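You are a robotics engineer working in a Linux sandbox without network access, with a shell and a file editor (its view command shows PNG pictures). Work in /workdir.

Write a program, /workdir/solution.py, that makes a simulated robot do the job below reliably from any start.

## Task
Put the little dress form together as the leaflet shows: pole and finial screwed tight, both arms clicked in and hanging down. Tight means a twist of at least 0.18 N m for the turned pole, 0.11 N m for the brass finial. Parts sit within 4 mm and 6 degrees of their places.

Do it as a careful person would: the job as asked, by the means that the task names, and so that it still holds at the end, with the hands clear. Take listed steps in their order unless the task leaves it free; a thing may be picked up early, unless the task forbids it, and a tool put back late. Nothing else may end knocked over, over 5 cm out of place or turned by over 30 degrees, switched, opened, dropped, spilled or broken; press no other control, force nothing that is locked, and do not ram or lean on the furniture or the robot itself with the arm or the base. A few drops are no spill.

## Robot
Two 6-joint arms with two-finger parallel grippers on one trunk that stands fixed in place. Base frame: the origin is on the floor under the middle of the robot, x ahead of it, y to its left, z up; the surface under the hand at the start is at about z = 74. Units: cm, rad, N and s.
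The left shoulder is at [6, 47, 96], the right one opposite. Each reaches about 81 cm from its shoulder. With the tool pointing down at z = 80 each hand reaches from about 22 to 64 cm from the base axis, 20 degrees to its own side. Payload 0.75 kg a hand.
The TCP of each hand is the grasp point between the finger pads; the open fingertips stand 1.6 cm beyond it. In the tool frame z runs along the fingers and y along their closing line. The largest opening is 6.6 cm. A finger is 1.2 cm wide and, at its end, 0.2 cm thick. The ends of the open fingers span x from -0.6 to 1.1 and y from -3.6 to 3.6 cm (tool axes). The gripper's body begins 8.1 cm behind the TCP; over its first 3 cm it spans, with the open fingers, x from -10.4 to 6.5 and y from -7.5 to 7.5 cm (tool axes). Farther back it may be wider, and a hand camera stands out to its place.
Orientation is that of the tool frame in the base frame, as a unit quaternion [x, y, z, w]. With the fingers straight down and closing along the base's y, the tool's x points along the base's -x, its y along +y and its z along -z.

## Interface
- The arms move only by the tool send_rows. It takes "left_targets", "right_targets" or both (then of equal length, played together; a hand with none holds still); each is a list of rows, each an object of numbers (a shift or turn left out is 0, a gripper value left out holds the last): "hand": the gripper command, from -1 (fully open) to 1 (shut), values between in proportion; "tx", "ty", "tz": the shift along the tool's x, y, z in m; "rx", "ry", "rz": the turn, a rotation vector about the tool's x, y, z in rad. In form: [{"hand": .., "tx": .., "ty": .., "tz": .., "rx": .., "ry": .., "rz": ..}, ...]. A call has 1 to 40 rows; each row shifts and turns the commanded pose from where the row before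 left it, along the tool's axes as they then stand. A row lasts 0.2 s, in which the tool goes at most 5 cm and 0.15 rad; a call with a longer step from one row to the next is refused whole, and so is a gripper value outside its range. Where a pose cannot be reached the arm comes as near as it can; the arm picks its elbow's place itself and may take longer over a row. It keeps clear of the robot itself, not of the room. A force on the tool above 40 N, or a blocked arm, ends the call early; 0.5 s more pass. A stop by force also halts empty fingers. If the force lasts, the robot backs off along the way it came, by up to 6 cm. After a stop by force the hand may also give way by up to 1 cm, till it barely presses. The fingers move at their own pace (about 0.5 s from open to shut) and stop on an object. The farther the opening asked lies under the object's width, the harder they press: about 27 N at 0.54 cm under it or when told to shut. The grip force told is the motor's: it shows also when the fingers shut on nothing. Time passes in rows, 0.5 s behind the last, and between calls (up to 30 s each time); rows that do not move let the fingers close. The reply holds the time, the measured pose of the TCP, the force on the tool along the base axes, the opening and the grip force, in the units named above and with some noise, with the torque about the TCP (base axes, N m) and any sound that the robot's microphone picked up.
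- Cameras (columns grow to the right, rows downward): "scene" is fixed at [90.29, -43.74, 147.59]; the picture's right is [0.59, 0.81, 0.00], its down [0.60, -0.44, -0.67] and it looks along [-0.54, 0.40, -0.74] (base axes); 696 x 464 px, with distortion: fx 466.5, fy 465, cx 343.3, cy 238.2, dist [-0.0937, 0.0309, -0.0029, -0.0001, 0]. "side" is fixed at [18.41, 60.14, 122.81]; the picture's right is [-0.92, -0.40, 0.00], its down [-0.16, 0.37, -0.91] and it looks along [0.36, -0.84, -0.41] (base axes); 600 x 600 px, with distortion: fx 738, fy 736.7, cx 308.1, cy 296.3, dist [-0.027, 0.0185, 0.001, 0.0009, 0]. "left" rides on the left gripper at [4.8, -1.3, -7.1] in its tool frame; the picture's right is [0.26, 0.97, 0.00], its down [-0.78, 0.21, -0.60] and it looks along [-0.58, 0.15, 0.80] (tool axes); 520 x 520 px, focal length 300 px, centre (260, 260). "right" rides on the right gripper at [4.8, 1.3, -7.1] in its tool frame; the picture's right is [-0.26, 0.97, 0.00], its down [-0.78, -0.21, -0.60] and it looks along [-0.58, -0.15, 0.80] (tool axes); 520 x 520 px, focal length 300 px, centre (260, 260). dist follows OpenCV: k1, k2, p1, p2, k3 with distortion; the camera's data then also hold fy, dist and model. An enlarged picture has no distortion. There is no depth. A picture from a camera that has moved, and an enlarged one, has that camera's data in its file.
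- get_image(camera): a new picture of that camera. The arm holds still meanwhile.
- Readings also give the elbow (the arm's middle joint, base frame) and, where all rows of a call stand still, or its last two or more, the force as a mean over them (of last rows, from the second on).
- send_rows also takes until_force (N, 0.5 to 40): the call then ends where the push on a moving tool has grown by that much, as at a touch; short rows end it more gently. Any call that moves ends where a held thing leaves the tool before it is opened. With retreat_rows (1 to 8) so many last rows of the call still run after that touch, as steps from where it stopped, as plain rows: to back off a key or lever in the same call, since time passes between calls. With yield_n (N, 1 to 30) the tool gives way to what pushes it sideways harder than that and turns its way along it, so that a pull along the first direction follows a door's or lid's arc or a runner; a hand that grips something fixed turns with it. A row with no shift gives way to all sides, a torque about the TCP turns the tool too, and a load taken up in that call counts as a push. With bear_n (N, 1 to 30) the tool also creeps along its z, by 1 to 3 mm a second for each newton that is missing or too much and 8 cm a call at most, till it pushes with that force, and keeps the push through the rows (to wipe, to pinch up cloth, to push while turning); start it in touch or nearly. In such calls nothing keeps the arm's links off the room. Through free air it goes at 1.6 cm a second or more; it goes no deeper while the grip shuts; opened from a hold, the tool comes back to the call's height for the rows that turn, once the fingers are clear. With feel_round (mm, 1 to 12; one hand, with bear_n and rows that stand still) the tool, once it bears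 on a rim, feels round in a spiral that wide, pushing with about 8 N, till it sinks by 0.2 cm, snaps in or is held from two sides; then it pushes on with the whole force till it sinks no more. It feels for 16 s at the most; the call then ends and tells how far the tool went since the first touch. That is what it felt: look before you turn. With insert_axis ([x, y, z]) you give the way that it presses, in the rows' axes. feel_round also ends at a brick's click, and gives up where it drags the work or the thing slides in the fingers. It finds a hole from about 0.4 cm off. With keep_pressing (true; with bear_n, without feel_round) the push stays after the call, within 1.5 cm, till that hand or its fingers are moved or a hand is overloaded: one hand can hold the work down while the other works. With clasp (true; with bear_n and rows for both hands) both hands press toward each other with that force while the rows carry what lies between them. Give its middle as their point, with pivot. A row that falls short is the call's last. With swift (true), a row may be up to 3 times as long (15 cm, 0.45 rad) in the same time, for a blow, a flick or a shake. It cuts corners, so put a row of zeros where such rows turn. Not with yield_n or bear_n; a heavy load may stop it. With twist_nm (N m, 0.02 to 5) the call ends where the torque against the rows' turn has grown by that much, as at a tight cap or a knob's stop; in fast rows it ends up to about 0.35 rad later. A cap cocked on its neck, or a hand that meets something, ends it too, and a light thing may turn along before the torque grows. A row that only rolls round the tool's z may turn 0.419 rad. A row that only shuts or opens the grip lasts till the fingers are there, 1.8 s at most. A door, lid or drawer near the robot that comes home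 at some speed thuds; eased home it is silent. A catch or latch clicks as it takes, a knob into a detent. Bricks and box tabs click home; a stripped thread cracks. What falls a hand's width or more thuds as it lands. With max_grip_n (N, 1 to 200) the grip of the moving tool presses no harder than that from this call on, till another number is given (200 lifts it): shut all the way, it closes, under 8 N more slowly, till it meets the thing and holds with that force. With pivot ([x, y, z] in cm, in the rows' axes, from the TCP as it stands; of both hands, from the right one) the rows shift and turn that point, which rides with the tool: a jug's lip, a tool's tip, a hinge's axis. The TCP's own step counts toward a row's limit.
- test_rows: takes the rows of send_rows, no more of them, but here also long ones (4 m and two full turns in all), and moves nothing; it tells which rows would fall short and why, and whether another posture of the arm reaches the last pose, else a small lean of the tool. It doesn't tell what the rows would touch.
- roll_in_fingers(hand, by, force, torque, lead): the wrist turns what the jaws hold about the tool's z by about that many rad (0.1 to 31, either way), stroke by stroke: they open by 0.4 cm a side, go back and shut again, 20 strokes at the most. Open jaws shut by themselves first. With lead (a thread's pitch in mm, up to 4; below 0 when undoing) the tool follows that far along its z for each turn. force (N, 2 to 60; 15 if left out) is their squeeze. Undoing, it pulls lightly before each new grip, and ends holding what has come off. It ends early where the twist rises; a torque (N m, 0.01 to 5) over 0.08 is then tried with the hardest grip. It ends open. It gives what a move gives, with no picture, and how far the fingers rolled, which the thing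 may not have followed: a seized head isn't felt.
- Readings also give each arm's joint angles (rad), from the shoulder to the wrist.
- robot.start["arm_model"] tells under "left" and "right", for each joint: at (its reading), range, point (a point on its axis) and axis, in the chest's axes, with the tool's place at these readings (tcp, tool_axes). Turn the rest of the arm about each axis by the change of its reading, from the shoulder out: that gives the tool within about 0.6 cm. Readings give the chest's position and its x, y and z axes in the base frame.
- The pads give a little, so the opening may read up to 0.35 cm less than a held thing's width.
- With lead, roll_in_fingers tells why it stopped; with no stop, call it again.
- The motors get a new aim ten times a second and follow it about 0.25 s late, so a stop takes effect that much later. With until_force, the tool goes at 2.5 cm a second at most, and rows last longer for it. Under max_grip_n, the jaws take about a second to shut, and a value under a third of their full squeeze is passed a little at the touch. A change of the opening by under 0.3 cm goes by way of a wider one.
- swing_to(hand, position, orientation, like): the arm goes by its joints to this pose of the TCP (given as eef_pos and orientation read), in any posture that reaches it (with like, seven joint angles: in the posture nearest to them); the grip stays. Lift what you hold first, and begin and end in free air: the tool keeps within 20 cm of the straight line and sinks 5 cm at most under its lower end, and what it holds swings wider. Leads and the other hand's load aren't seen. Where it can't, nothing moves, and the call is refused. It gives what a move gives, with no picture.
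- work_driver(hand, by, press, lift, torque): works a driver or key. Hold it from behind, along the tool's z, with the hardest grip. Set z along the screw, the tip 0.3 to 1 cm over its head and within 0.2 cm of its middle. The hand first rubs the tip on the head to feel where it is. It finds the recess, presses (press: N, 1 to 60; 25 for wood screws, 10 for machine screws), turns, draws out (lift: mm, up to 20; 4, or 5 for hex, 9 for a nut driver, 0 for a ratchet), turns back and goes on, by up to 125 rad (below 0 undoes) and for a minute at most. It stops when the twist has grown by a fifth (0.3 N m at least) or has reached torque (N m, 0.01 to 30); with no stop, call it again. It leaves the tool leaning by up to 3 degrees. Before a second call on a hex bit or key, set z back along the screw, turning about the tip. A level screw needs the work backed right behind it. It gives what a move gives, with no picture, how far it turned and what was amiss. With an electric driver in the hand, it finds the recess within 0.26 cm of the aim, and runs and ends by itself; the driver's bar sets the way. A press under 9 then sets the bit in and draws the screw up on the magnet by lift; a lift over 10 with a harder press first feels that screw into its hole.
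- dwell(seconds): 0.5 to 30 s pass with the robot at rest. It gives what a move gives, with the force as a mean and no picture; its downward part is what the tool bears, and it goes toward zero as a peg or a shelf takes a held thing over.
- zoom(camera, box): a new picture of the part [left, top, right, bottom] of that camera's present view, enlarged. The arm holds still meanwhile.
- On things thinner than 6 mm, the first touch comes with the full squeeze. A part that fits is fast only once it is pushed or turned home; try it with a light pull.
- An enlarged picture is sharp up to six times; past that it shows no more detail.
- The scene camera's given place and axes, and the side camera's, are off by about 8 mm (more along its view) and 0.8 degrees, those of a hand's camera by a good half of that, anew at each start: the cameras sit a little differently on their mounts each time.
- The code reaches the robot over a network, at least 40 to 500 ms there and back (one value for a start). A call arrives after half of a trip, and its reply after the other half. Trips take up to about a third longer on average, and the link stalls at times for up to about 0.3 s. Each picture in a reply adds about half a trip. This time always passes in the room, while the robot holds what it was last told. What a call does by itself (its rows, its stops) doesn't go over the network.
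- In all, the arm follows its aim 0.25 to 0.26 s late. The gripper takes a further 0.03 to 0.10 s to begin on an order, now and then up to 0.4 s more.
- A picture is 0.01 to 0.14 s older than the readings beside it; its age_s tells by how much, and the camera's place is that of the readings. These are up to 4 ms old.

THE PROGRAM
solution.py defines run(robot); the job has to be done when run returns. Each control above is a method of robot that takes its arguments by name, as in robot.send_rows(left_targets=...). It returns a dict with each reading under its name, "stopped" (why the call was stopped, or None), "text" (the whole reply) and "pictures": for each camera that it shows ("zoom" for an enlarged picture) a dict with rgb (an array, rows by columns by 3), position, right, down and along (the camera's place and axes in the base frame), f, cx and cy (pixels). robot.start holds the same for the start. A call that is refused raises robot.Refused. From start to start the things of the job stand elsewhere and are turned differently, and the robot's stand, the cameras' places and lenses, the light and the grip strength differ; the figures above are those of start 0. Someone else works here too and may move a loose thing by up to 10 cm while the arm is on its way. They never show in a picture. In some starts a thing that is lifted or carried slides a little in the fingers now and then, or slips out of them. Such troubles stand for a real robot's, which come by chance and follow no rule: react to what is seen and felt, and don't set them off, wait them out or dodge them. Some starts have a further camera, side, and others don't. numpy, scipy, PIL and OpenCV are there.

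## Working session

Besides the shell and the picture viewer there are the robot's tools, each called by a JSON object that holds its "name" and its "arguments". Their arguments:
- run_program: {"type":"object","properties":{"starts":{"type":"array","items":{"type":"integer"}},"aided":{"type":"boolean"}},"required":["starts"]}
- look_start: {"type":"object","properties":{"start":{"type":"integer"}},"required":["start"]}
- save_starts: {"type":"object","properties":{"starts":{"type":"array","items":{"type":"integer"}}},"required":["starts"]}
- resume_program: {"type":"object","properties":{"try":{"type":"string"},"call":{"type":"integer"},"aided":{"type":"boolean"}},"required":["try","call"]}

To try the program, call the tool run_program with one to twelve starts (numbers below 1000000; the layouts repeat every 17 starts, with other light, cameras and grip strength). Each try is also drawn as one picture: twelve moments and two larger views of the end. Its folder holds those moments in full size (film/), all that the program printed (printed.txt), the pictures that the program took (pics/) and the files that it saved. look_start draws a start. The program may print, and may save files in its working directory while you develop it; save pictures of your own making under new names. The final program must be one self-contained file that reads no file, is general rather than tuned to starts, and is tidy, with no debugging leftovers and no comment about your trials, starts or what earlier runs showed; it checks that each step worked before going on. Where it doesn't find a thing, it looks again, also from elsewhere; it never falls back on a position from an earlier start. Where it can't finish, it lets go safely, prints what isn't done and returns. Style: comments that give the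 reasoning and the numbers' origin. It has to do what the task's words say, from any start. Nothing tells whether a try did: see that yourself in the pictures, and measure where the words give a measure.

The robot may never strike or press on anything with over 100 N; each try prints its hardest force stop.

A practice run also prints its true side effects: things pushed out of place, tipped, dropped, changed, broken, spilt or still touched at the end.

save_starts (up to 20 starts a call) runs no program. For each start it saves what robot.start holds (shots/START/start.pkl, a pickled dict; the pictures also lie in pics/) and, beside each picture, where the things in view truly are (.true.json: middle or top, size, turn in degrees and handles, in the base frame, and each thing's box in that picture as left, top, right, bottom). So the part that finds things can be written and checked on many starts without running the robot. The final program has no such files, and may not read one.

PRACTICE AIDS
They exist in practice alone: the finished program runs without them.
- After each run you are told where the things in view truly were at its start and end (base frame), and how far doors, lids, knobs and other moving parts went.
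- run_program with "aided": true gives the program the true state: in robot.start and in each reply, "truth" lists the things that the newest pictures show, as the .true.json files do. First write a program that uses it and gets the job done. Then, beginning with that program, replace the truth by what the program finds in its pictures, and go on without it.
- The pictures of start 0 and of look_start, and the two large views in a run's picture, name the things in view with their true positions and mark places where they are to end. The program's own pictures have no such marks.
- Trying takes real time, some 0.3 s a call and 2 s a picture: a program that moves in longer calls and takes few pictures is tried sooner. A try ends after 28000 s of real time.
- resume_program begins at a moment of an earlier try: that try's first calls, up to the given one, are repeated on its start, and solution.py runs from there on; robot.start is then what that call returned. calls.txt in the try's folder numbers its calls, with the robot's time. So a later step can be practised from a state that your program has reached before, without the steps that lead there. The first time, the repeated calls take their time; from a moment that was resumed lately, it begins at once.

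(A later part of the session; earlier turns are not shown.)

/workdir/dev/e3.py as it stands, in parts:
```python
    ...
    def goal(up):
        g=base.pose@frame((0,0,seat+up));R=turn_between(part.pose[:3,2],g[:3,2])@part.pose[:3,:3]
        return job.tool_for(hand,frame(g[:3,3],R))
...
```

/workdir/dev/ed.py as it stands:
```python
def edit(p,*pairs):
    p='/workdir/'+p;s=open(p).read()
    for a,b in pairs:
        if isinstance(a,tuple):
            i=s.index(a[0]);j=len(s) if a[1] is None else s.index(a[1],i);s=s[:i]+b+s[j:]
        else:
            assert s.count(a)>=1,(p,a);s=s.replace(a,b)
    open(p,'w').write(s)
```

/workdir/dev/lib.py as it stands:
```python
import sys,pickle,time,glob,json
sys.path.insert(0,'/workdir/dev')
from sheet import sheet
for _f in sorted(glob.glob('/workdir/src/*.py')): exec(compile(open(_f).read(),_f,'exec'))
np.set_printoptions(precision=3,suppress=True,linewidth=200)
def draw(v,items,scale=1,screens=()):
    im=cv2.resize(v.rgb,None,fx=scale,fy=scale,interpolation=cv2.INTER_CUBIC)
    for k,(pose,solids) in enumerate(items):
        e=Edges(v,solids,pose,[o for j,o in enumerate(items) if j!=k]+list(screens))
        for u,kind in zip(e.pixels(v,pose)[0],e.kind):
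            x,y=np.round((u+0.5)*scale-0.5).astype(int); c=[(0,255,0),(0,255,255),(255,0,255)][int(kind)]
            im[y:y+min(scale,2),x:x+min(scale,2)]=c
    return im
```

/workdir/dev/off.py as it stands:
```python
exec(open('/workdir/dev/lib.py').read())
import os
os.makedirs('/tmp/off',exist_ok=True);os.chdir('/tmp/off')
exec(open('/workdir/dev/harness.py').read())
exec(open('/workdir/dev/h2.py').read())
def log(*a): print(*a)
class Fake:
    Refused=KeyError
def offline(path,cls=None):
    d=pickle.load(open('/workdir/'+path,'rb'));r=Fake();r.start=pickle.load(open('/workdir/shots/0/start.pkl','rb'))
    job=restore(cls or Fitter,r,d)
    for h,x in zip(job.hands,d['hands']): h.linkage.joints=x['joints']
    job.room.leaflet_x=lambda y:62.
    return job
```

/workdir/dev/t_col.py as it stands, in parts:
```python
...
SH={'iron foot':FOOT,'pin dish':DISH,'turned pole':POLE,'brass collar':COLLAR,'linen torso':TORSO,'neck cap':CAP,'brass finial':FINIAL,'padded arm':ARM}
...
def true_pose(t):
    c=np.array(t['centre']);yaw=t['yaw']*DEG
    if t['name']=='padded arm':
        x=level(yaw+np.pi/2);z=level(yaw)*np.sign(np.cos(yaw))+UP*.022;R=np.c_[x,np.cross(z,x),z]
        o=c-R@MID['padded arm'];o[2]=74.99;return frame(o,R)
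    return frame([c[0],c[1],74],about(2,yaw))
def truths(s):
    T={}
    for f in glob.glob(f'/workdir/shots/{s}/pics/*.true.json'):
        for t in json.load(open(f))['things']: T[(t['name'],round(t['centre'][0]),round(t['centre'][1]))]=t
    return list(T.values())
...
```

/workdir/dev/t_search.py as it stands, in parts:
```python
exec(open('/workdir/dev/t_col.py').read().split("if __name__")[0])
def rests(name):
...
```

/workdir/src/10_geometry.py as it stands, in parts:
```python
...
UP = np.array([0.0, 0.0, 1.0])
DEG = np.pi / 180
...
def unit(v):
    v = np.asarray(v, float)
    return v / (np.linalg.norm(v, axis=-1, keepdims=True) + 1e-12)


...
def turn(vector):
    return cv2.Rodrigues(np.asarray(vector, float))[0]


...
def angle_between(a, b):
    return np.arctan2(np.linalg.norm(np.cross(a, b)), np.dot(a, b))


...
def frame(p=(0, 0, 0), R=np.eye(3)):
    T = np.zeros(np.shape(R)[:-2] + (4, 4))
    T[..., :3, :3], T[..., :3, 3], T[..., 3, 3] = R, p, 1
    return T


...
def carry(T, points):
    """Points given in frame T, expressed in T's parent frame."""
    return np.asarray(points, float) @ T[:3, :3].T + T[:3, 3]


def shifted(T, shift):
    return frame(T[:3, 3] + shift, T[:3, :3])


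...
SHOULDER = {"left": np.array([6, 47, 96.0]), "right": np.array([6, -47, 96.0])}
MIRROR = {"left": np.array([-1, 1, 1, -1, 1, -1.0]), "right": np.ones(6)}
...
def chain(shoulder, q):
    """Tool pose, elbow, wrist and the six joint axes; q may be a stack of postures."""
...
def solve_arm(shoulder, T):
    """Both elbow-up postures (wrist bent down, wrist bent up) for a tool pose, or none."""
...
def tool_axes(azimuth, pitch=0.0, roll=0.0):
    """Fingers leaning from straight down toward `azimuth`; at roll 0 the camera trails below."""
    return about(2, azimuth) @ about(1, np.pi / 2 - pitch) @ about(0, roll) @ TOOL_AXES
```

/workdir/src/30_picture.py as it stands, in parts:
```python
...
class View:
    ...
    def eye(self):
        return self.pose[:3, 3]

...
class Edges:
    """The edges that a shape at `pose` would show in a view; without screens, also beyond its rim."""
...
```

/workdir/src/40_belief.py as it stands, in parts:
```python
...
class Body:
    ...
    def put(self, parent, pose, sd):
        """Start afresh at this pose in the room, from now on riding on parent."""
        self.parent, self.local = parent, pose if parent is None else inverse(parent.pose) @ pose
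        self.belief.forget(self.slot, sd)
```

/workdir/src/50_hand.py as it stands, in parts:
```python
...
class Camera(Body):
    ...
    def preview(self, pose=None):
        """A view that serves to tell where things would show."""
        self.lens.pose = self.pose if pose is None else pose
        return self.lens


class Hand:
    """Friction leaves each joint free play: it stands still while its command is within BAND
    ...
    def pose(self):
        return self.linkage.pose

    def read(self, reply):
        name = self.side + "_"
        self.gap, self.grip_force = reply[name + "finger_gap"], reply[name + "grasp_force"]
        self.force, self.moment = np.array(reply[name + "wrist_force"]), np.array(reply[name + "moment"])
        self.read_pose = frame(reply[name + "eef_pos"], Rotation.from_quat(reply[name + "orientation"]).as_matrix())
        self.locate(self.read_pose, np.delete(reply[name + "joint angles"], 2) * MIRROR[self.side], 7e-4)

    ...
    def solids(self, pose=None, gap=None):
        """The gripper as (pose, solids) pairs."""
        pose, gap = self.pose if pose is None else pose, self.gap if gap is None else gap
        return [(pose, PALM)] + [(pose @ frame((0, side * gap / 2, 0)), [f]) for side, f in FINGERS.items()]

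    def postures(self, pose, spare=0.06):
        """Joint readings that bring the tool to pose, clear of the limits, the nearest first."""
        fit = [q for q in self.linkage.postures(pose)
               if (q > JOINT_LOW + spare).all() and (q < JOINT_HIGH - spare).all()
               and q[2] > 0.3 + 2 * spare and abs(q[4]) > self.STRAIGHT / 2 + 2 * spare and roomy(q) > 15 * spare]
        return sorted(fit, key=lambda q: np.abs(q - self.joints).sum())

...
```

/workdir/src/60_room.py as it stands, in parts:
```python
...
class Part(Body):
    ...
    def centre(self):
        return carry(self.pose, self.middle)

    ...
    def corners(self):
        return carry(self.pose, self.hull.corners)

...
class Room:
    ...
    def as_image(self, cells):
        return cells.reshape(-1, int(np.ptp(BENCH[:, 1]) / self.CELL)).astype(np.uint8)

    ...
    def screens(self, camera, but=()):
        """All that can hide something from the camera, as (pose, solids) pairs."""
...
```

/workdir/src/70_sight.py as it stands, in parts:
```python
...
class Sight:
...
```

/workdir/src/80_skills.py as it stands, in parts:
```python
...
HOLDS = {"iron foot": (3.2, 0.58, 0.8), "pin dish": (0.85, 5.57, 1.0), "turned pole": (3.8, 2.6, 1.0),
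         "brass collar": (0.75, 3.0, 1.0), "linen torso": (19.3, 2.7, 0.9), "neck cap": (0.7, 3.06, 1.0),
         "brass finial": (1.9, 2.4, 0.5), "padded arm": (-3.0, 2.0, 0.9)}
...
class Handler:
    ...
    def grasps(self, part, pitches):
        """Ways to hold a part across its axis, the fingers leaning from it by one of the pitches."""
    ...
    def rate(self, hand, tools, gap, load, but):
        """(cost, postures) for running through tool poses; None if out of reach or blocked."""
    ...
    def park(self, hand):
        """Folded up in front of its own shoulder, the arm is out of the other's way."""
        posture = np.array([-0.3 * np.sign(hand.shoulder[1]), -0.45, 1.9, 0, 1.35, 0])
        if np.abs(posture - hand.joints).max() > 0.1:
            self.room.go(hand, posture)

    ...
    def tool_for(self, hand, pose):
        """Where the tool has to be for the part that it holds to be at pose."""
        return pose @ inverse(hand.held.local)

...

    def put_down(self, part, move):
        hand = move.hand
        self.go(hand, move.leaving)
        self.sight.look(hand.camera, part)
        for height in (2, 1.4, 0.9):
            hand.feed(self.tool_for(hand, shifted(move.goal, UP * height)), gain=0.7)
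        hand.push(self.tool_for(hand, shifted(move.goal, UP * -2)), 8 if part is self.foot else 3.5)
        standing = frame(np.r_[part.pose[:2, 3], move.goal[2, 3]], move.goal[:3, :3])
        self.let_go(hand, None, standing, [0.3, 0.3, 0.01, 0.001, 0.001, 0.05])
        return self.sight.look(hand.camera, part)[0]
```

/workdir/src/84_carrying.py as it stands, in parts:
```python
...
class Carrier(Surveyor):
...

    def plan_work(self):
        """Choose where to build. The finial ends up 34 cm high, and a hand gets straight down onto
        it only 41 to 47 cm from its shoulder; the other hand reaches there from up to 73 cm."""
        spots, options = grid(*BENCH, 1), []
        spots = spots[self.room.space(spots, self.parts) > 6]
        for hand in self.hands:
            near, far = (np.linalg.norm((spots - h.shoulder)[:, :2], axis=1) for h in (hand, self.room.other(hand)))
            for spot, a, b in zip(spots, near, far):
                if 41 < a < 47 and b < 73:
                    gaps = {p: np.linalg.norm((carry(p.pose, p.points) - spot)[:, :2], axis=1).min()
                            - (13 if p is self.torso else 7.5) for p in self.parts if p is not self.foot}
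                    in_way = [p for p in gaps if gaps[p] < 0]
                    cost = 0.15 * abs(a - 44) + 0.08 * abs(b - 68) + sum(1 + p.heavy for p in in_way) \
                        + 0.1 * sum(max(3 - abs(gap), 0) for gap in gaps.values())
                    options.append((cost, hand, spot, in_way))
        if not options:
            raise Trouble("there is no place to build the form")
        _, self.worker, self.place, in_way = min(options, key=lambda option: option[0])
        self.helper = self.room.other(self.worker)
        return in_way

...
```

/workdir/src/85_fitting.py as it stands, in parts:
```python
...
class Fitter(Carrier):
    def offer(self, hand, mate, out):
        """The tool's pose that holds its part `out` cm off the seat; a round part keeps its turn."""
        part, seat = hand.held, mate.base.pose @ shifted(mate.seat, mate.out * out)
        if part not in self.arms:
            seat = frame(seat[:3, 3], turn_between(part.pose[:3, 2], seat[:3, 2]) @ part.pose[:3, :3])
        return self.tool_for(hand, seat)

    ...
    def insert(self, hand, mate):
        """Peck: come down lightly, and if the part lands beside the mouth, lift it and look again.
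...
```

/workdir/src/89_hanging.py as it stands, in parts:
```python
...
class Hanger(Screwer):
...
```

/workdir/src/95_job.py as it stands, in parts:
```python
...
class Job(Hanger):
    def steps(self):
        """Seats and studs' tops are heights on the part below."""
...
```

View /workdir/start0/pics/000_scene.png

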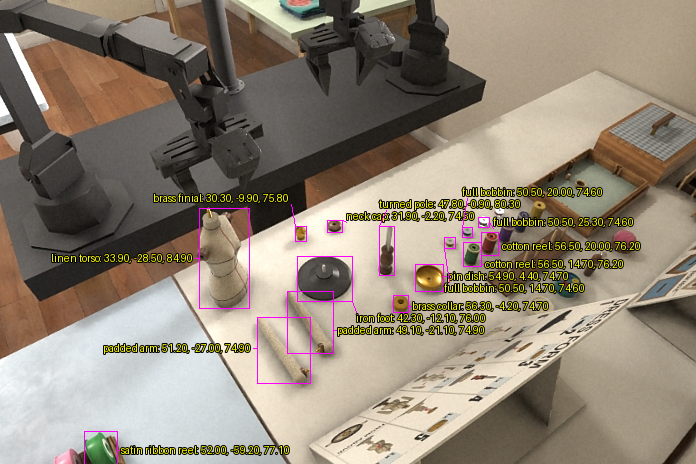

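```bash
cd /workdir && cat dev/e6.py dev/t_survey.py; python3 - <<'E'
import json,pickle
print(json.dumps(json.load(open('shots/0/pics/000_scene.true.json')))[:2500])
st=pickle.load(open('shots/0/start.pkl','rb'));print(st.keys())
E
ls runs/031_start1 | head -20
```

```text
REC=[]
_snap=Sight.snap
def snap(s,camera,*a,**k):
    v=_snap(s,camera,*a,**k);p=G['reply']['pictures'];p=p.get('zoom') or p[camera.name]
    REC.append((camera.name,p,[(h.joints,h.gap) for h in s.room.hands]));return v
Sight.snap=snap
def main(robot):
    t0=time.time();job=Handler(robot);S=job.sight;G['verbose']=0
    def scan(c,*a):
        t=time.process_time();seen,_=S.scan(S.snap(c,*a));log('scan cpu %.1f'%(time.process_time()-t),'t',G['t'],'real %.0f'%(time.time()-t0),{p.name.split()[-1]:v for p,v in seen.items() if not v},'missing',[p.name for p in job.parts if not p.known])
    try:
        for h in job.hands:
            h.travel([job.room.raised(h,h.joints,max(108-h.pose[2,3],1))])
        for h in job.hands:
            job.park(job.room.other(h));sg=np.sign(h.shoulder[1])
            for y in (14,-14):
                tgt=np.array([46,sg*y,75.]);log('aim',S.aim(h,tgt,40,from_about(heading(h.shoulder-tgt),65*DEG)),h.camera.pose[:3,3]);scan(h.camera)
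            tgt=np.mean([p.centre for p in job.parts if p.known],0)*[1,1,0]+[0,sg*4,75];back=heading(h.shoulder-tgt)
            for az,el,roll,d in((0,65,1.3,26),(.7,40,0,24),(-.7,40,0,24),(0,65,-1.3,24),(0,25,0,28)):
                log('aim',S.aim(h,tgt,d,from_about(back+az,el*DEG),(roll,)),h.camera.pose[:3,3]);scan(h.camera)
            compare(job)
        job.park(job.right)
        for c in S.fixed: scan(c,grid((25,-33),(66,30),8),2)
        compare(job)
    finally:
        pickle.dump(dict(start=robot.start,rec=REC),open('rec.pkl','wb'));log('real',time.time()-t0)
exec(open('/workdir/dev/off.py').read())
G['pics']=False
def replay(path):
    d=pickle.load(open('/workdir/'+path+'/rec.pkl','rb'));r=Fake();r.start=d['start'];job=Handler(r);G['truth']=d['start']['truth']
    cams={c.name:c for c in job.belief.nodes if isinstance(c,Camera)}
    def scan(i):
        name,pic,hs=d['rec'][i]
        def snap(*a):
            for h,(q,g) in zip(job.hands,hs): h.linkage.moved_to(q);h.gap=g
            v=View(pic);c=v.camera=cams[name];v.pose=c.pose;v.joints=None if c.parent is None else c.parent.joints;return v
        job.sight.snap=snap;G['calls']=i
        return job.sight.scan(cams[name])
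    return job,scan,d
_j=Sight.judge
def judge(s,part,pose,searches):
    r=_j(s,part,pose,searches)
    if len(searches)>1 and G.get('judge',1):
        c=carry(r[3],part.middle);print('      ',part.name,'w%.1f s%.2f t%.2f'%r[:3],'d%.1f'%min([np.linalg.norm(c-t['centre']) for t in G['truth'] if t['name']==part.name]+[99]),'yaw %.0f'%(heading(r[3][:3,0])/DEG))
    return r
Sight.judge=judge
if __name__=='__main__':
  for s in sys.argv[1:]:
    job,scan,d=replay('runs/031_start'+s);S=job.sight;n=len(d['rec']);ss=[]
    for i in(n-2,n-1,0,1,7,8):
        x=scan(i);ss.append(x)
        for p in(job.foot,job.dish,job.pole):
            if not p.known and S.find(p,[x],.7): print('anchor',p.name,S.measure(x.view,p))
    for p in sorted(job.parts,key=lambda p:-p.girth):
        t=time.process_time()
        if not p.known and p not in job.arms: print(p.name,S.find(p,ss),'%.1fs'%(time.process_time()-t))
    for i in list(range(2,7))+list(range(9,14)): ss.append(scan(i))
    for p in job.arms: t=time.process_time();print(p.name,S.find(p,ss),'%.1fs'%(time.process_time()-t))
    compare(job)
{"time_s": 0.0, "things": [{"name": "iron foot", "centre": [42.3, -12.1, 76.0], "size": [11.0, 11.0, 4.0], "yaw": -92.0, "tilt": 0, "foot_top_z": [74.0, 78.0], "box": [297, 256, 352, 301]}, {"name": "pin dish", "centre": [54.9, 4.4, 74.7], "size": [5.6, 5.6, 1.4], "yaw": 68.0, "tilt": 0, "foot_top_z": [74.0, 75.4], "box": [415, 264, 443, 291]}, {"name": "brass collar", "centre": [56.3, -4.2, 74.7], "size": [3.0, 3.0, 1.4], "yaw": 36.0, "tilt": 0, "foot_top_z": [74.0, 75.4], "box": [393, 295, 408, 312]}, {"name": "linen torso", "centre": [33.9, -28.5, 84.9], "size": [9.2, 6.9, 21.9], "yaw": 128.0, "tilt": 0, "foot_top_z": [74.0, 95.9], "box": [199, 208, 249, 308]}, {"name": "neck cap", "centre":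 [31.9, -2.2, 74.5], "size": [3.1, 3.1, 1.0], "yaw": -25.0, "tilt": 0, "foot_top_z": [74.0, 75.0], "box": [327, 220, 342, 232]}, {"name": "padded arm", "centre": [51.2, -27.0, 74.9], "size": [2.0, 15.5, 3.6], "yaw": -5.0, "tilt": 90, "foot_top_z": [73.7, 76.1], "box": [257, 317, 310, 383]}, {"name": "padded arm", "centre": [49.1, -21.1, 74.9], "size": [2.0, 15.5, 3.6], "yaw": -180.0, "tilt": 90, "foot_top_z": [73.7, 76.1], "box": [287, 291, 333, 353]}, {"name": "turned pole", "centre": [47.8, -0.9, 80.3], "size": [2.8, 2.8, 12.6], "yaw": -90.0, "tilt": 0, "foot_top_z": [74.0, 86.6], "box": [379, 226, 394, 275]}, {"name": "brass finial", "centre": [30.3, -9.9, 75.8], "size": [2.5, 2.5, 3.6], "yaw": -157.0, "tilt": 0, "foot_top_z": [74.0, 77.6], "box": [295, 226, 306, 241]}, {"name": "full bobbin", "centre": [50.5, 14.7, 74.6], "size": [2.0, 2.0, 1.2], "yaw": -90.0, "tilt": 0, "foot_top_z": [74.0, 75.2], "box": [444, 237, 455, 248]}, {"name": "full bobbin", "centre": [50.5, 20.0, 74.6], "size": [2.0, 2.0, 1.2], "yaw": -90.0, "tilt": 0, "foot_top_z": [74.0, 75.2], "box": [462, 227, 472, 237]}, {"name": "cotton reel", "centre": [56.5, 14.7, 76.2], "size": [2.6, 2.6, 4.4], "yaw": -90.0, "tilt": 0, "foot_top_z": [74.0, 78.4], "box": [463, 242, 481, 266]}, {"name": "satin ribbon reel", "centre": [52.0, -59.2, 77.1], "size": [5.4, 5.4, 2.2], "yaw": 155.0, "tilt": 90, "foot_top_z": [74.4, 79.8], "box": [84, 431, 117, 474]}, {"name": "cotton reel", "centre": [56.5, 20.0, 76.2], "size": [2.6, 2.6, 4.4], "yaw": -90.0, "tilt": 0, "foot_top_z": [74.0, 78.4], "box": [481, 232, 498, 255]}, {"name": "full bobbin", "centre": [50.5, 25.3, 74.6], "size": [2.0, 2.0, 1.2], "yaw": -90.0, "tilt": 0, "foot_top_z": [74.0, 75.2], "box": [478, 217, 489, 227]}]}
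dict_keys(['stopped', 'text', 't', 'left_eef_pos', 'left_orientation', 'left_wrist_force', 'left_moment', 'left_finger_gap', 'left_grasp_force', 'left_joint angles', 'left_elbow', 'right_eef_pos', 'right_orientation', 'right_wrist_force', 'right_moment', 'right_finger_gap', 'right_grasp_force', 'right_joint angles', 'right_elbow', 'chest position', 'chest axes', 'pictures', 'arm_model'])
calls.txt
film
film.png
log.txt
pics
printed.txt
rec.pkl
solution.py
v005_left.jpg
v007_left.jpg
v009_left.jpg
v011_left.jpg
v013_left.jpg
v015_left.jpg
v017_left.jpg
v020_right.jpg
v022_right.jpg
v024_right.jpg
v026_right.jpg
v029_right.jpg
```

```bash
cd /workdir && cat > dev/mock.py <<'E'
"""Kinematic mock: perfect rows, looks by geometry alone. python3 dev/mock.py START..."""
exec(open('/workdir/dev/t_col.py').read().split("if __name__")[0])
import traceback
VERB=int(__import__('os').environ.get('V',0))
class Mock:
    class Refused(Exception): pass
    def __init__(s,start):
        s.start=start;s.t=0;s.calls=0;s.pics=0
        s.q={k:np.delete(start[k+'_joint angles'],2)*MIRROR[k] for k in SHOULDER}
        for k in SHOULDER:
            P=frame(start[k+'_eef_pos'],Rotation.from_quat(start[k+'_orientation']).as_matrix())
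            s.q[k]=min(solve_arm(SHOULDER[k],P),key=lambda q:np.abs(q-s.q[k]).sum())
        s.cmd={k:chain(SHOULDER[k],s.q[k])[0] for k in SHOULDER};s.gap={k:6.6 for k in SHOULDER};s.gf={k:0 for k in SHOULDER};s.strokes=0;s.mz=0
    def reply(s,stopped=None):
        r=dict(stopped=stopped,t=s.t);s.calls+=1;s.t+=.3
        for k in SHOULDER:
            P=chain(SHOULDER[k],s.q[k])[0]
            r|={k+'_eef_pos':P[:3,3],k+'_orientation':Rotation.from_matrix(P[:3,:3]).as_quat(),k+'_finger_gap':s.gap[k],k+'_grasp_force':s.gf[k],k+'_wrist_force':[0,0,0],k+'_moment':[0,0,s.mz],k+'_joint angles':np.insert(s.q[k]*MIRROR[k],2,0)}
        return r
    def dwell(s,seconds): s.t+=seconds;return s.reply()
    def swing_to(s,hand,position,orientation,like):
        s.q[hand]=np.delete(like,2)*MIRROR[hand];s.cmd[hand]=chain(SHOULDER[hand],s.q[hand])[0];s.t+=1.5;return s.reply()
    def send_rows(s,left_targets=None,right_targets=None,twist_nm=None,**o):
        for k,rows in(('left',left_targets),('right',right_targets)):
            for row in rows or ():
                sh=np.array([row.get(a,0) for a in('tx','ty','tz')])*100;tu=np.array([row.get(a,0) for a in('rx','ry','rz')],float)
                if np.linalg.norm(sh)>5 or np.linalg.norm(tu)>(.419 if not tu[:2].any() and not sh.any() else .15): raise s.Refused('long row %s %s'%(sh,tu))
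                s.cmd[k]=s.cmd[k]@frame(sh,turn(tu));qs=solve_arm(SHOULDER[k],s.cmd[k])
                if not qs: raise Exception('unreachable row')
                q=min(qs,key=lambda q:np.abs(q-s.q[k]).sum())
                if np.abs(q-s.q[k]).max()>.6: print('JUMP',k,s.q[k],q)
                # dead band
                d=q-s.q[k];s.q[k]=s.q[k]+np.sign(d)*np.maximum(np.abs(d)-Hand.BAND/2,0)
                if 'hand' in row:
                    s.gap[k]=(1-row['hand'])/2*6.6;s.gf[k]=0
                    if row['hand']==1:
                        P=chain(SHOULDER[k],s.q[k])[0]
                        p=min(s.job.parts,key=lambda p:np.linalg.norm(carry(p.pose@p.solids[0].pose,UP*HOLDS[p.name][0])-carry(P,UP*.9)))
                        s.gap[k]=HOLDS[p.name][1]-.1;s.gf[k]=27
        s.t+=.5+.2*len(left_targets or right_targets)
        if twist_nm:
            s.strokes+=1
            if s.strokes%2==0: s.mz=.4;return s.reply('twist')
        if not all(set(r)<={'rz'} and abs(r.get('rz',0))<.03 for r in left_targets or right_targets): s.mz=0
        return s.reply()
def look(s,camera,*parts,points=None):
    s.robot.robot.t+=.6;s.robot.robot.pics+=1
    v=camera.preview();out=[]
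    for p in parts:
        e=Edges(v,p.solids,p.pose,s.room.screens(camera,[p]),2);n=len(e.points)
        out.append(True if n>=(20 if e.share>.25 else 60) else None)
        if VERB>1 or not out[-1] and VERB: print('      look',camera.name,p.name,n,'%.2f'%e.share,sys._getframe(1).f_code.co_name)
    return out
Sight.look=look
_push=Hand.push
def push(s,goal,force,step=.3,gain=0):
    f=sys._getframe(1);L=f.f_locals;job=L['self']
    if f.f_code.co_name=='put_down': goal=job.tool_for(s,L['move'].goal)
    elif f.f_code.co_name=='mount': goal=job.offer(s,L['mate'],L['loose'])
    return _push(s,goal,force,step,gain)
Hand.push=push
Hanger.press=lambda s,*a:s.robot.sounds.append('snap')
def survey(job):
    T=job.robot.robot.T
    for t in T:
        c=[p for p in job.parts if p.name==t['name'] and not p.known]
        if c: c[0].put(None,true_pose(t),[.05]*3+[.001]*3);c[0].known=True
    assert all(p.known for p in job.parts),[p.name for p in job.parts if not p.known]
    R=job.room;x,y=R.cells[:,:2].T;far=max(p.corners[:,0].max() for p in job.parts)+3;near=min(p.corners[:,0].min() for p in job.parts)-2
    bare=(x>near)&(x<far)&(y>-36)&(y<36);cl=np.zeros(len(x),bool)
    for t in T:
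        if t['name'] not in SH and t['centre'][2]<90 and max(t['size'][:2])<20: cl|=np.hypot(x-t['centre'][0],y-t['centre'][1])<max(t['size'][:2])/2+.7
    R.bare=R.as_image(bare&~cl)>0;th=R.as_image(cl&bare)>0;th[1::2]=th[:,1::2]=False
    R.clutter=np.vstack([R.cells[th.ravel()]+UP*z for z in(1.5,4.4)]);R.reaches=np.array([(far,p.centre[1]) for p in job.parts])
    for h in job.hands: job.park(h)
Job.survey=survey
Job.look_round=lambda s:None
def loud(cls,name,fmt):
    f=getattr(cls,name)
    def g(s,*a,**k):
        t=time.process_time();r=f(s,*a,**k);print('   ',name,fmt(s,r,*a),'cpu %.1f'%(time.process_time()-t));return r
    setattr(cls,name,g)
def mv(m): return 'None' if m is None else '%s cost %.1f pitch %.0f -> %s'%(m.hand.side,m.cost,angle_between(-m.grasp.local[:3,2],UP)/DEG,m.goal[:3,3].round(0))
loud(Carrier,'plan_work',lambda s,r:(s.worker.side,s.place,[p.name for p in r]))
loud(Carrier,'shift',lambda s,r,p,m:(p.name,mv(m)))
loud(Carrier,'arrange',lambda s,r,p,*a:(p.name,mv(r)))
if __name__=='__main__':
  for st in sys.argv[1:]:
    r=Mock(pickle.load(open(f'/workdir/shots/{st}/start.pkl','rb')));r.T=truths(st)
    if len([t for t in r.T if t['name'] in SH])<9: r.T=truths(int(st)+17)
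    job=r.job=Job(r);t0=time.process_time();print('START',st)
    for name,step in job.steps():
        try: step()
        except Trouble as e:
            print('  TROUBLE',name,e,[f.name for f in traceback.extract_tb(e.__traceback__)][2:]);break
        if VERB: print('  done',name,'t %.0f'%r.t,'cpu %.0f'%(time.process_time()-t0))
    print('  end t %.0f calls %d pics %d cpu %.0f'%(r.t,r.calls,r.pics,time.process_time()-t0))
E
V=1 timeout 550 python3 dev/mock.py 0
```

```text
START 0
  done finding the parts t 9 cpu 0
    plan_work ('left', array([35., 14., 74.]), []) cpu 0.0
    arrange ('iron foot', 'right cost 1.0 pitch 30 -> [35. 14. 74.]') cpu 0.3
    shift ('iron foot', 'right cost 1.0 pitch 30 -> [35. 14. 74.]') cpu 0.5
  done 1, the iron foot t 50 cpu 1
    arrange ('pin dish', 'left cost 1.0 pitch 20 -> [35. 14. 76.]') cpu 0.4
  done 2, the pin dish t 119 cpu 2
    arrange ('turned pole', 'left cost 0.6 pitch 20 -> [35. 14. 77.]') cpu 0.3
  TROUBLE 3, the pole, screwed tight the turned pole does not get tight ['screw']
  end t 408 calls 209 pics 37 cpu 3
```

```bash
cd /workdir && python3 - <<'E'
exec(open('dev/ed.py').read())
edit('dev/mock.py',("        if not all(set(r)<={'rz'} and abs(r.get('rz',0))<.03 for r in left_targets or right_targets): s.mz=0\n","        if any('hand' in r for r in left_targets or right_targets): s.mz=0\n"))
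E
V=1 timeout 550 python3 dev/mock.py 0
```

```text
START 0
  done finding the parts t 9 cpu 0
    plan_work ('left', array([35., 14., 74.]), []) cpu 0.0
    arrange ('iron foot', 'right cost 1.0 pitch 30 -> [35. 14. 74.]') cpu 0.3
    shift ('iron foot', 'right cost 1.0 pitch 30 -> [35. 14. 74.]') cpu 0.5
  done 1, the iron foot t 50 cpu 1
    arrange ('pin dish', 'left cost 1.0 pitch 20 -> [35. 14. 76.]') cpu 0.4
  done 2, the pin dish t 119 cpu 2
    arrange ('turned pole', 'left cost 0.6 pitch 20 -> [35. 14. 77.]') cpu 0.2
  TROUBLE 3, the pole, screwed tight the turned pole does not sit on the iron foot ['check_screwed', 'confirm']
  end t 211 calls 90 pics 27 cpu 3
```

```bash
cd /workdir && python3 - <<'E'
exec(open('dev/ed.py').read())
edit('dev/mock.py',("def survey(job):","_cs=Job.check_screwed\ndef cs(s,part,mate): part.local=frame(mate.seat[:3,3],part.local[:3,:3]);return _cs(s,part,mate)\nJob.check_screwed=cs\ndef survey(job):"))
E
V=1 timeout 550 python3 dev/mock.py 0
```

```text
START 0
  done finding the parts t 9 cpu 0
    plan_work ('left', array([35., 14., 74.]), []) cpu 0.0
    arrange ('iron foot', 'right cost 1.0 pitch 30 -> [35. 14. 74.]') cpu 0.2
    shift ('iron foot', 'right cost 1.0 pitch 30 -> [35. 14. 74.]') cpu 0.4
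  done 1, the iron foot t 50 cpu 1
    arrange ('pin dish', 'left cost 1.0 pitch 20 -> [35. 14. 76.]') cpu 0.4
  done 2, the pin dish t 119 cpu 2
    arrange ('turned pole', 'left cost 0.6 pitch 20 -> [35. 14. 77.]') cpu 0.2
  done 3, the pole, screwed tight t 211 cpu 2
    arrange ('brass collar', 'right cost 2.0 pitch 40 -> [35. 14. 83.]') cpu 0.3
  done 4, the collar t 289 cpu 3
    arrange ('linen torso', 'right cost 1.4 pitch 70 -> [35. 14. 84.]') cpu 0.7
      look right turned pole 0 0.00 mount
  done 5, the torso t 356 cpu 5
    arrange ('neck cap', 'left cost 0.8 pitch 10 -> [ 35.  14. 104.]') cpu 1.0
  done 6, the neck cap t 430 cpu 6
    arrange ('brass finial', 'left cost 0.8 pitch 10 -> [ 35.  14. 105.]') cpu 0.5
  done 7, the finial, screwed tight t 560 cpu 8
    arrange ('padded arm', 'right cost 0.8 pitch 90 -> [ 35.   9. 100.]') cpu 0.0
  done 8, the first padded arm t 648 cpu 9
    arrange ('padded arm', 'right cost 0.8 pitch 90 -> [ 31.  11. 100.]') cpu 0.0
  done 8, the second padded arm t 729 cpu 10
  done drawing the hands back t 744 cpu 11
  end t 744 calls 315 pics 101 cpu 11
```

```bash
cd /workdir && export OMP_NUM_THREADS=1 OPENBLAS_NUM_THREADS=1; (python3 dev/mock.py 1 2 3 4 5 6 7 8 > /tmp/m1.txt 2>&1 &  python3 dev/mock.py 9 10 11 12 13 14 15 16 > /tmp/m2.txt 2>&1; wait); cat /tmp/m1.txt /tmp/m2.txt | sed -e "s/ cpu [0-9]*\.[0-9]$//" -e "s/cost //; s/pitch /p/; s/    arrange /  /; s/[(')]//g" | cut -c1-170
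```

```text
START 1
    plan_work left, array[35., 14., 74.], []
  iron foot, left 0.0 p0 -> [35. 14. 74.]
    shift iron foot, left 0.0 p0 -> [35. 14. 74.]
  pin dish, left 0.5 p10 -> [35. 14. 76.]
  turned pole, left 0.2 p10 -> [35. 14. 77.]
  brass collar, right 2.3 p40 -> [35. 14. 83.]
  linen torso, left 0.5 p50 -> [35. 14. 84.]
    shift neck cap, right 1.8 p30 -> [34. -7. 74.]
  neck cap, left 0.8 p10 -> [ 35.  14. 104.]
    shift brass finial, right 0.9 p0 -> [34. -5. 74.]
  brass finial, left 0.8 p10 -> [ 35.  14. 105.]
  padded arm, right 0.8 p90 -> [ 35.   9. 100.]
  padded arm, right 0.8 p90 -> [ 31.  11. 100.]
  end t 801 calls 339 pics 109 cpu 32
START 2
    plan_work left, array[36., 15., 74.], []
  iron foot, left 0.0 p0 -> [36. 15. 74.]
    shift iron foot, left 0.0 p0 -> [36. 15. 74.]
  pin dish, left 0.3 p0 -> [36. 15. 76.]
  turned pole, left 1.2 p40 -> [36. 15. 77.]
  brass collar, left 0.6 p0 -> [36. 15. 83.]
  TROUBLE 4, the collar the brass collar is not seen over the turned pole [put_on, mount, insert]
  end t 256 calls 101 pics 34 cpu 4
START 3
    plan_work left, array[35., 14., 74.], []
  iron foot, left 0.0 p0 -> [35. 14. 74.]
    shift iron foot, left 0.0 p0 -> [35. 14. 74.]
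  pin dish, left 0.3 p0 -> [35. 14. 76.]
  turned pole, right 1.0 p40 -> [35. 14. 77.]
  brass collar, left 0.7 p10 -> [35. 14. 83.]
  linen torso, left 0.3 p40 -> [35. 14. 84.]
  neck cap, left 1.5 p30 -> [ 35.  14. 104.]
    shift brass finial, right 1.4 p10 -> [34. -1. 74.]
  brass finial, left 0.8 p10 -> [ 35.  14. 105.]
  padded arm, right 0.8 p90 -> [ 35.   9. 100.]
  padded arm, right 0.8 p90 -> [ 31.  11. 100.]
  end t 795 calls 328 pics 105 cpu 23
START 4
    plan_work left, array[37., 16., 74.], []
  iron foot, right 1.4 p40 -> [37. 16. 74.]
    shift iron foot, right 1.4 p40 -> [37. 16. 74.]
  pin dish, left 0.3 p0 -> [37. 16. 76.]
  turned pole, left 1.2 p40 -> [37. 16. 77.]
  brass collar, left 0.5 p0 -> [37. 16. 83.]
  TROUBLE 4, the collar the brass collar is not seen over the turned pole [put_on, mount, insert]
  end t 274 calls 103 pics 34 cpu 4
START 5
    plan_work left, array[32., 13., 74.], [pin dish]
    shift pin dish, right 0.8 p10 -> [ 44. -25.  74.]
  iron foot, left 0.2 p10 -> [32. 13. 74.]
    shift iron foot, left 0.2 p10 -> [32. 13. 74.]
  pin dish, right 1.4 p30 -> [32. 13. 76.]
  turned pole, left 0.0 p0 -> [32. 13. 77.]
  brass collar, left 1.0 p10 -> [32. 13. 83.]
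  linen torso, left 0.1 p20 -> [32. 13. 84.]
  neck cap, left 1.1 p20 -> [ 32.  13. 104.]
  brass finial, left 1.3 p20 -> [ 32.  13. 105.]
  TROUBLE 8, the first padded arm no hand can bring the padded arm to its place [add_arm, hang, g, arrange]
  end t 639 calls 264 pics 75 cpu 13
START 6
    plan_work left, array[36., 15., 74.], [neck cap]
    shift neck cap, left 0.9 p0 -> [40. 25. 74.]
  iron foot, left 0.0 p0 -> [36. 15. 74.]
    shift iron foot, left 0.0 p0 -> [36. 15. 74.]
  pin dish, left 0.3 p0 -> [36. 15. 76.]
  turned pole, left 0.6 p20 -> [36. 15. 77.]
    shift brass collar, right 2.4 p10 -> [42.  3. 74.]
  brass collar, left 0.5 p0 -> [36. 15. 83.]
  TROUBLE 4, the collar the brass collar is not seen over the turned pole [put_on, mount, insert]
  end t 325 calls 133 pics 44 cpu 17
START 7
    plan_work left, array[39., 18., 74.], []
  iron foot, left 1.0 p30 -> [39. 18. 74.]
    shift iron foot, left 1.0 p30 -> [39. 18. 74.]
  pin dish, left 0.3 p0 -> [39. 18. 76.]
  turned pole, left 0.2 p10 -> [39. 18. 77.]
  brass collar, left 0.5 p0 -> [39. 18. 83.]
  TROUBLE 4, the collar the brass collar is not seen over the turned pole [put_on, mount]
  end t 245 calls 98 pics 33 cpu 4
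START 8
    plan_work left, array[32., 12., 74.], []
  iron foot, left 0.0 p0 -> [32. 12. 74.]
    shift iron foot, left 0.0 p0 -> [32. 12. 74.]
  pin dish, left 0.4 p0 -> [32. 12. 76.]
  turned pole, right 0.7 p30 -> [32. 12. 77.]
  brass collar, right 1.9 p40 -> [32. 12. 83.]
  linen torso, left 1.0 p60 -> [32. 12. 84.]
    shift neck cap, right 1.5 p20 -> [32. -7. 74.]
  neck cap, left 0.8 p10 -> [ 32.  12. 104.]
  brass finial, left 1.1 p10 -> [ 32.  12. 105.]
  padded arm, right 0.8 p90 -> [ 32.   7. 100.]
  padded arm, right 0.8 p90 -> [ 29.   8. 100.]
  end t 800 calls 327 pics 104 cpu 24
START 9
    plan_work right, array[ 39., -18.,  74.], [linen torso]
    shift linen torso, right 1.3 p0 -> [ 56. -25.  74.]
  iron foot, right 1.0 p30 -> [ 39. -18.  74.]
    shift iron foot, right 1.0 p30 -> [ 39. -18.  74.]
    shift pin dish, left 1.5 p10 -> [40. -5. 74.]
  pin dish, right 0.3 p0 -> [ 39. -18.  76.]
    shift turned pole, left 2.4 p40 -> [40. -5. 74.]
  turned pole, right 0.0 p0 -> [ 39. -18.  77.]
    shift brass collar, left 1.3 p10 -> [40. -5. 74.]
  brass collar, right 0.5 p0 -> [ 39. -18.  83.]
  TROUBLE 4, the collar the brass collar is not seen over the turned pole [put_on, mount]
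  end t 428 calls 163 pics 53 cpu 28
START 10
    plan_work right, array[ 39., -18.,  74.], [padded arm]
    shift padded arm, right 1.1 p90 -> [ 49. -22.  75.]
  iron foot, right 0.3 p10 -> [ 39. -18.  74.]
    shift iron foot, right 0.3 p10 -> [ 39. -18.  74.]
    shift pin dish, left 2.1 p10 -> [36. -1. 74.]
  pin dish, right 0.3 p0 -> [ 39. -18.  76.]
    shift turned pole, left 1.4 p0 -> [32. -3. 74.]
  turned pole, right 0.0 p0 -> [ 39. -18.  77.]
  brass collar, right 0.5 p0 -> [ 39. -18.  83.]
  TROUBLE 4, the collar the brass collar is not seen over the turned pole [put_on, mount, insert]
  end t 394 calls 150 pics 49 cpu 26
START 11
    plan_work left, array[35., 14., 74.], [neck cap]
    shift neck cap, right 1.6 p30 -> [ 42. -21.  74.]
  iron foot, left 0.0 p0 -> [35. 14. 74.]
    shift iron foot, left 0.0 p0 -> [35. 14. 74.]
  pin dish, left 0.4 p0 -> [35. 14. 76.]
  turned pole, left 0.0 p0 -> [35. 14. 77.]
  brass collar, left 2.5 p40 -> [35. 14. 83.]
  linen torso, left 0.1 p10 -> [35. 14. 84.]
    shift neck cap, right 1.1 p0 -> [32.  1. 74.]
  neck cap, left 1.0 p10 -> [ 35.  14. 104.]
  brass finial, left 1.4 p30 -> [ 35.  14. 105.]
  TROUBLE 8, the first padded arm no hand can bring the padded arm to its place [add_arm, hang, g, arrange]
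  end t 641 calls 277 pics 79 cpu 24
START 12
    plan_work left, array[33., 12., 74.], [brass collar]
    shift brass collar, right 0.6 p0 -> [ 44. -25.  74.]
  iron foot, left 0.0 p0 -> [33. 12. 74.]
    shift iron foot, left 0.0 p0 -> [33. 12. 74.]
  pin dish, left 0.4 p0 -> [33. 12. 76.]
  turned pole, left 0.0 p0 -> [33. 12. 77.]
  brass collar, right 1.8 p40 -> [33. 12. 83.]
  linen torso, left 0.2 p20 -> [33. 12. 84.]
  neck cap, left 1.1 p20 -> [ 33.  12. 104.]
  brass finial, left 0.8 p10 -> [ 33.  12. 105.]
  TROUBLE 8, the first padded arm no hand can bring the padded arm to its place [add_arm, hang, g, arrange]
  end t 596 calls 262 pics 74 cpu 11
START 13
    plan_work left, array[34., 13., 74.], [pin dish]
    shift pin dish, left 1.0 p0 -> [40. 27. 74.]
  iron foot, left 0.3 p10 -> [34. 13. 74.]
    shift iron foot, left 0.3 p10 -> [34. 13. 74.]
  pin dish, left 0.3 p0 -> [34. 13. 76.]
  turned pole, right 1.4 p30 -> [34. 13. 77.]
  brass collar, left 0.5 p0 -> [34. 13. 83.]
  TROUBLE 4, the collar the brass collar is not seen over the turned pole [put_on, mount, insert]
  end t 280 calls 115 pics 39 cpu 5
START 14
    plan_work left, array[37., 16., 74.], []
  iron foot, left 0.0 p0 -> [37. 16. 74.]
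    shift iron foot, left 0.0 p0 -> [37. 16. 74.]
  pin dish, left 0.3 p0 -> [37. 16. 76.]
  turned pole, left 0.6 p20 -> [37. 16. 77.]
  brass collar, left 0.6 p0 -> [37. 16. 83.]
  TROUBLE 4, the collar the brass collar is not seen over the turned pole [put_on, mount, insert]
  end t 245 calls 102 pics 34 cpu 4
START 15
    plan_work left, array[35., 15., 74.], []
  iron foot, right 1.0 p30 -> [35. 15. 74.]
    shift iron foot, right 1.0 p30 -> [35. 15. 74.]
  pin dish, left 1.0 p20 -> [35. 15. 76.]
  turned pole, right 1.5 p40 -> [35. 15. 77.]
  brass collar, left 0.6 p0 -> [35. 15. 83.]
  TROUBLE 4, the collar the brass collar is not seen over the turned pole [put_on, mount, insert]
  end t 282 calls 105 pics 34 cpu 5
START 16
    plan_work left, array[35., 14., 74.], [brass finial]
    shift brass finial, left 0.9 p0 -> [42. 27. 74.]
  iron foot, left 0.3 p10 -> [35. 14. 74.]
    shift iron foot, left 0.3 p10 -> [35. 14. 74.]
  pin dish, left 0.9 p20 -> [35. 14. 76.]
  turned pole, left 1.2 p40 -> [35. 14. 77.]
  brass collar, left 0.5 p0 -> [35. 14. 83.]
  TROUBLE 4, the collar the brass collar is not seen over the turned pole [put_on, mount, insert]
  end t 286 calls 117 pics 39 cpu 5
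```

```bash
cd /workdir && export OMP_NUM_THREADS=1 OPENBLAS_NUM_THREADS=1; cat > /tmp/d1.py <<'E'
import sys
exec(open('/workdir/dev/mock.py').read().split("if __name__=='__main__':")[-2].split("\n",1)[1] if 0 else open('/workdir/dev/mock.py').read().rsplit("if __name__",1)[0])
def mk(st):
    r=Mock(pickle.load(open(f'/workdir/shots/{st}/start.pkl','rb')));r.T=truths(st)
    job=r.job=Job(r);return job
def upto(job,n):
    import io,contextlib
    with contextlib.redirect_stdout(io.StringIO()):
        for name,step in job.steps()[:n]: step()
E
cat > /tmp/d2.py <<'E'
exec(open('/tmp/d1.py').read())
for st in (2,7,14):
    job=mk(st);upto(job,4)
    try: job.steps()[4][1]()
    except Trouble as e: print(e)
    c=job.right.camera;d=c.pose[:3,3]-job.collar.centre
    print('dist',np.linalg.norm(d),'elev',np.arcsin(unit(d)[2])/DEG,'off closing',angle_between(d*[1,1,0],job.left.pose[:3,1])/DEG)
    for p in(job.collar,job.pole):
        e=Edges(c.preview(),p.solids,p.pose,job.room.screens(c,[p]),2);print(len(e.points),e.share)
for st in (5,11,12):
    job=mk(st);upto(job,8)
    print(job.place)
    for a in job.arms:
        print(a.centre,a.pose[:3,2],a.pose[:3,0])
        for g in job.grasps(a,[-90*DEG,-80*DEG,90*DEG]):
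            tool=a.pose@g.local
            print('  ',g.cost,tool[:3,2],[q.round(2) for q in job.right.postures(tool)],job.rate(job.right,[tool,shifted(tool,UP*3)],g.gap,[],[a]) is not None)
E
python3 /tmp/d2.py
```

```text
    arrange ('brass collar', 'left cost 0.6 pitch 0 -> [36. 15. 83.]') cpu 1.0
the brass collar is not seen over the turned pole
dist 25.291248017714594 elev 20.08859536401263 off closing 178.96760227820198
36 0.22641509433962265
196 0.9158878504672897
    arrange ('brass collar', 'left cost 0.5 pitch 0 -> [39. 18. 83.]') cpu 0.9
the brass collar is not seen over the turned pole
dist 25.02944157365772 elev 18.382184861765655 off closing 178.12526428894597
40 0.2484472049689441
189 0.9130434782608695
    arrange ('brass collar', 'left cost 0.6 pitch 0 -> [37. 16. 83.]') cpu 0.8
the brass collar is not seen over the turned pole
dist 25.292576240547792 elev 20.087494791803568 off closing 178.79831254716134
36 0.22641509433962265
192 0.9142857142857143
[32. 13. 74.]
[ 53.6  -13.6   74.85] [ 0.961 -0.276  0.022] [0.276 0.961 0.   ]
   0.0 [ 0.021 -0.006 -1.   ] [] False
   0.20943951023931956 [-0.149  0.029 -0.989] [] False
   0.0 [ 0.021 -0.006 -1.   ] [] False
[49.1  -6.1  74.85] [1.    0.    0.022] [ 0. -1.  0.]
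   0.0 [ 0.022  0.    -1.   ] [] False
   0.20943951023931956 [-0.152  0.013 -0.989] [] False
   0.0 [ 0.022 -0.    -1.   ] [] False
[35. 14. 74.]
[50.9  -9.5  74.85] [ 0.951 -0.309  0.022] [0.309 0.951 0.   ]
   0.0 [ 0.021 -0.007 -1.   ] [] False
   0.20943951023931956 [-0.148  0.035 -0.989] [] False
   0.0 [ 0.021 -0.007 -1.   ] [] False
[48.8   4.5  74.85] [ 0.921 -0.391  0.022] [-0.391 -0.921  0.   ]
   0.0 [ 0.02  -0.009 -1.   ] [] False
   0.20943951023931956 [-0.135  0.071 -0.989] [] False
   0.0 [ 0.02  -0.009 -1.   ] [] False
[33. 12. 74.]
[ 56.1  -10.5   74.85] [0.956 0.292 0.022] [-0.292  0.956  0.   ]
   0.0 [ 0.021  0.006 -1.   ] [] False
   0.20943951023931956 [-0.141 -0.057 -0.989] [] False
   0.0 [ 0.021  0.006 -1.   ] [] False
[54.2  -2.   74.85] [0.998 0.07  0.022] [ 0.07  -0.998  0.   ]
   0.0 [ 0.022  0.002 -1.   ] [] False
   0.20943951023931956 [-0.152  0.002 -0.989] [] False
   0.0 [ 0.022  0.002 -1.   ] [] False
```

```bash
cd /workdir && export OMP_NUM_THREADS=1 OPENBLAS_NUM_THREADS=1; cat > /tmp/d2.py <<'E'
exec(open('/tmp/d1.py').read())
job=mk(0);h=job.left;c=job.right.camera
for p in(job.dish,job.collar,job.cap,job.finial):
  for pitch in(0,30):
    hgt,w,b=HOLDS[p.name];R=tool_axes(0,pitch*DEG);tool=frame(UP*hgt-R[:,2]*b,R);print(p.name,pitch)
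    for el in(0,12,24,36):
        row=[]
        for az in(-90,-60,-40,-20,0,20,40,60,90):
            Rv=tool_axes(np.pi/2+az*DEG,np.pi/2-el*DEG);v=c.preview(frame(-24*Rv[:,2],Rv))
            row.append(Edges(v,p.solids,np.eye(4),h.solids(tool,w),1).share)
        print('  el',el,np.round(row,2))
E
python3 /tmp/d2.py
```

```text
pin dish 0
  el 0 [0.81 0.7  0.62 0.75 0.79 0.75 0.62 0.7  0.81]
  el 12 [0.92 0.77 0.62 0.54 0.64 0.54 0.63 0.77 0.92]
  el 24 [0.93 0.77 0.61 0.48 0.52 0.48 0.61 0.77 0.93]
  el 36 [0.94 0.76 0.58 0.38 0.32 0.39 0.58 0.76 0.94]
pin dish 30
  el 0 [0.82 0.65 0.61 0.74 0.72 0.62 0.61 0.7  0.78]
  el 12 [0.93 0.71 0.5  0.56 0.49 0.58 0.69 0.8  0.93]
  el 24 [0.11 0.61 0.36 0.3  0.44 0.56 0.7  0.82 0.94]
  el 36 [0.   0.15 0.03 0.21 0.41 0.59 0.71 0.83 0.94]
brass collar 0
  el 0 [0.77 0.66 0.54 0.46 0.52 0.46 0.54 0.66 0.77]
  el 12 [0.85 0.73 0.53 0.33 0.29 0.33 0.53 0.73 0.85]
  el 24 [0.85 0.74 0.5  0.29 0.17 0.29 0.5  0.74 0.85]
  el 36 [0.86 0.72 0.46 0.26 0.08 0.26 0.46 0.72 0.86]
brass collar 30
  el 0 [0.78 0.59 0.45 0.25 0.43 0.49 0.57 0.68 0.74]
  el 12 [0.86 0.58 0.3  0.18 0.35 0.47 0.64 0.78 0.87]
  el 24 [0.06 0.43 0.13 0.08 0.28 0.48 0.65 0.78 0.87]
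  el 36 [0.   0.1  0.   0.   0.27 0.48 0.68 0.76 0.87]
neck cap 0
  el 0 [0.7  0.66 0.56 0.53 0.56 0.51 0.56 0.67 0.7 ]
  el 12 [0.78 0.71 0.56 0.35 0.47 0.37 0.57 0.71 0.78]
  el 24 [0.79 0.68 0.48 0.32 0.36 0.32 0.47 0.69 0.78]
  el 36 [0.77 0.67 0.42 0.3  0.17 0.31 0.42 0.66 0.76]
neck cap 30
  el 0 [0.7  0.6  0.52 0.38 0.47 0.51 0.56 0.67 0.7 ]
  el 12 [0.76 0.66 0.39 0.35 0.46 0.48 0.67 0.75 0.78]
  el 24 [0.09 0.4  0.27 0.15 0.31 0.44 0.64 0.73 0.79]
  el 36 [0.   0.23 0.   0.   0.29 0.43 0.61 0.71 0.77]
brass finial 0
  el 0 [1.   0.7  0.55 0.43 0.38 0.43 0.53 0.69 1.  ]
  el 12 [1.   0.74 0.59 0.54 0.33 0.53 0.59 0.73 1.  ]
  el 24 [1.   0.66 0.54 0.49 0.22 0.49 0.54 0.66 1.  ]
  el 36 [1.   0.62 0.48 0.34 0.1  0.33 0.48 0.62 1.  ]
brass finial 30
  el 0 [1.   0.59 0.45 0.33 0.39 0.49 0.63 0.74 1.  ]
  el 12 [0.99 0.65 0.5  0.44 0.42 0.57 0.67 0.76 0.99]
  el 24 [0.44 0.57 0.4  0.27 0.36 0.49 0.62 0.7  0.99]
  el 36 [0.   0.36 0.16 0.13 0.28 0.44 0.6  0.69 0.99]
```

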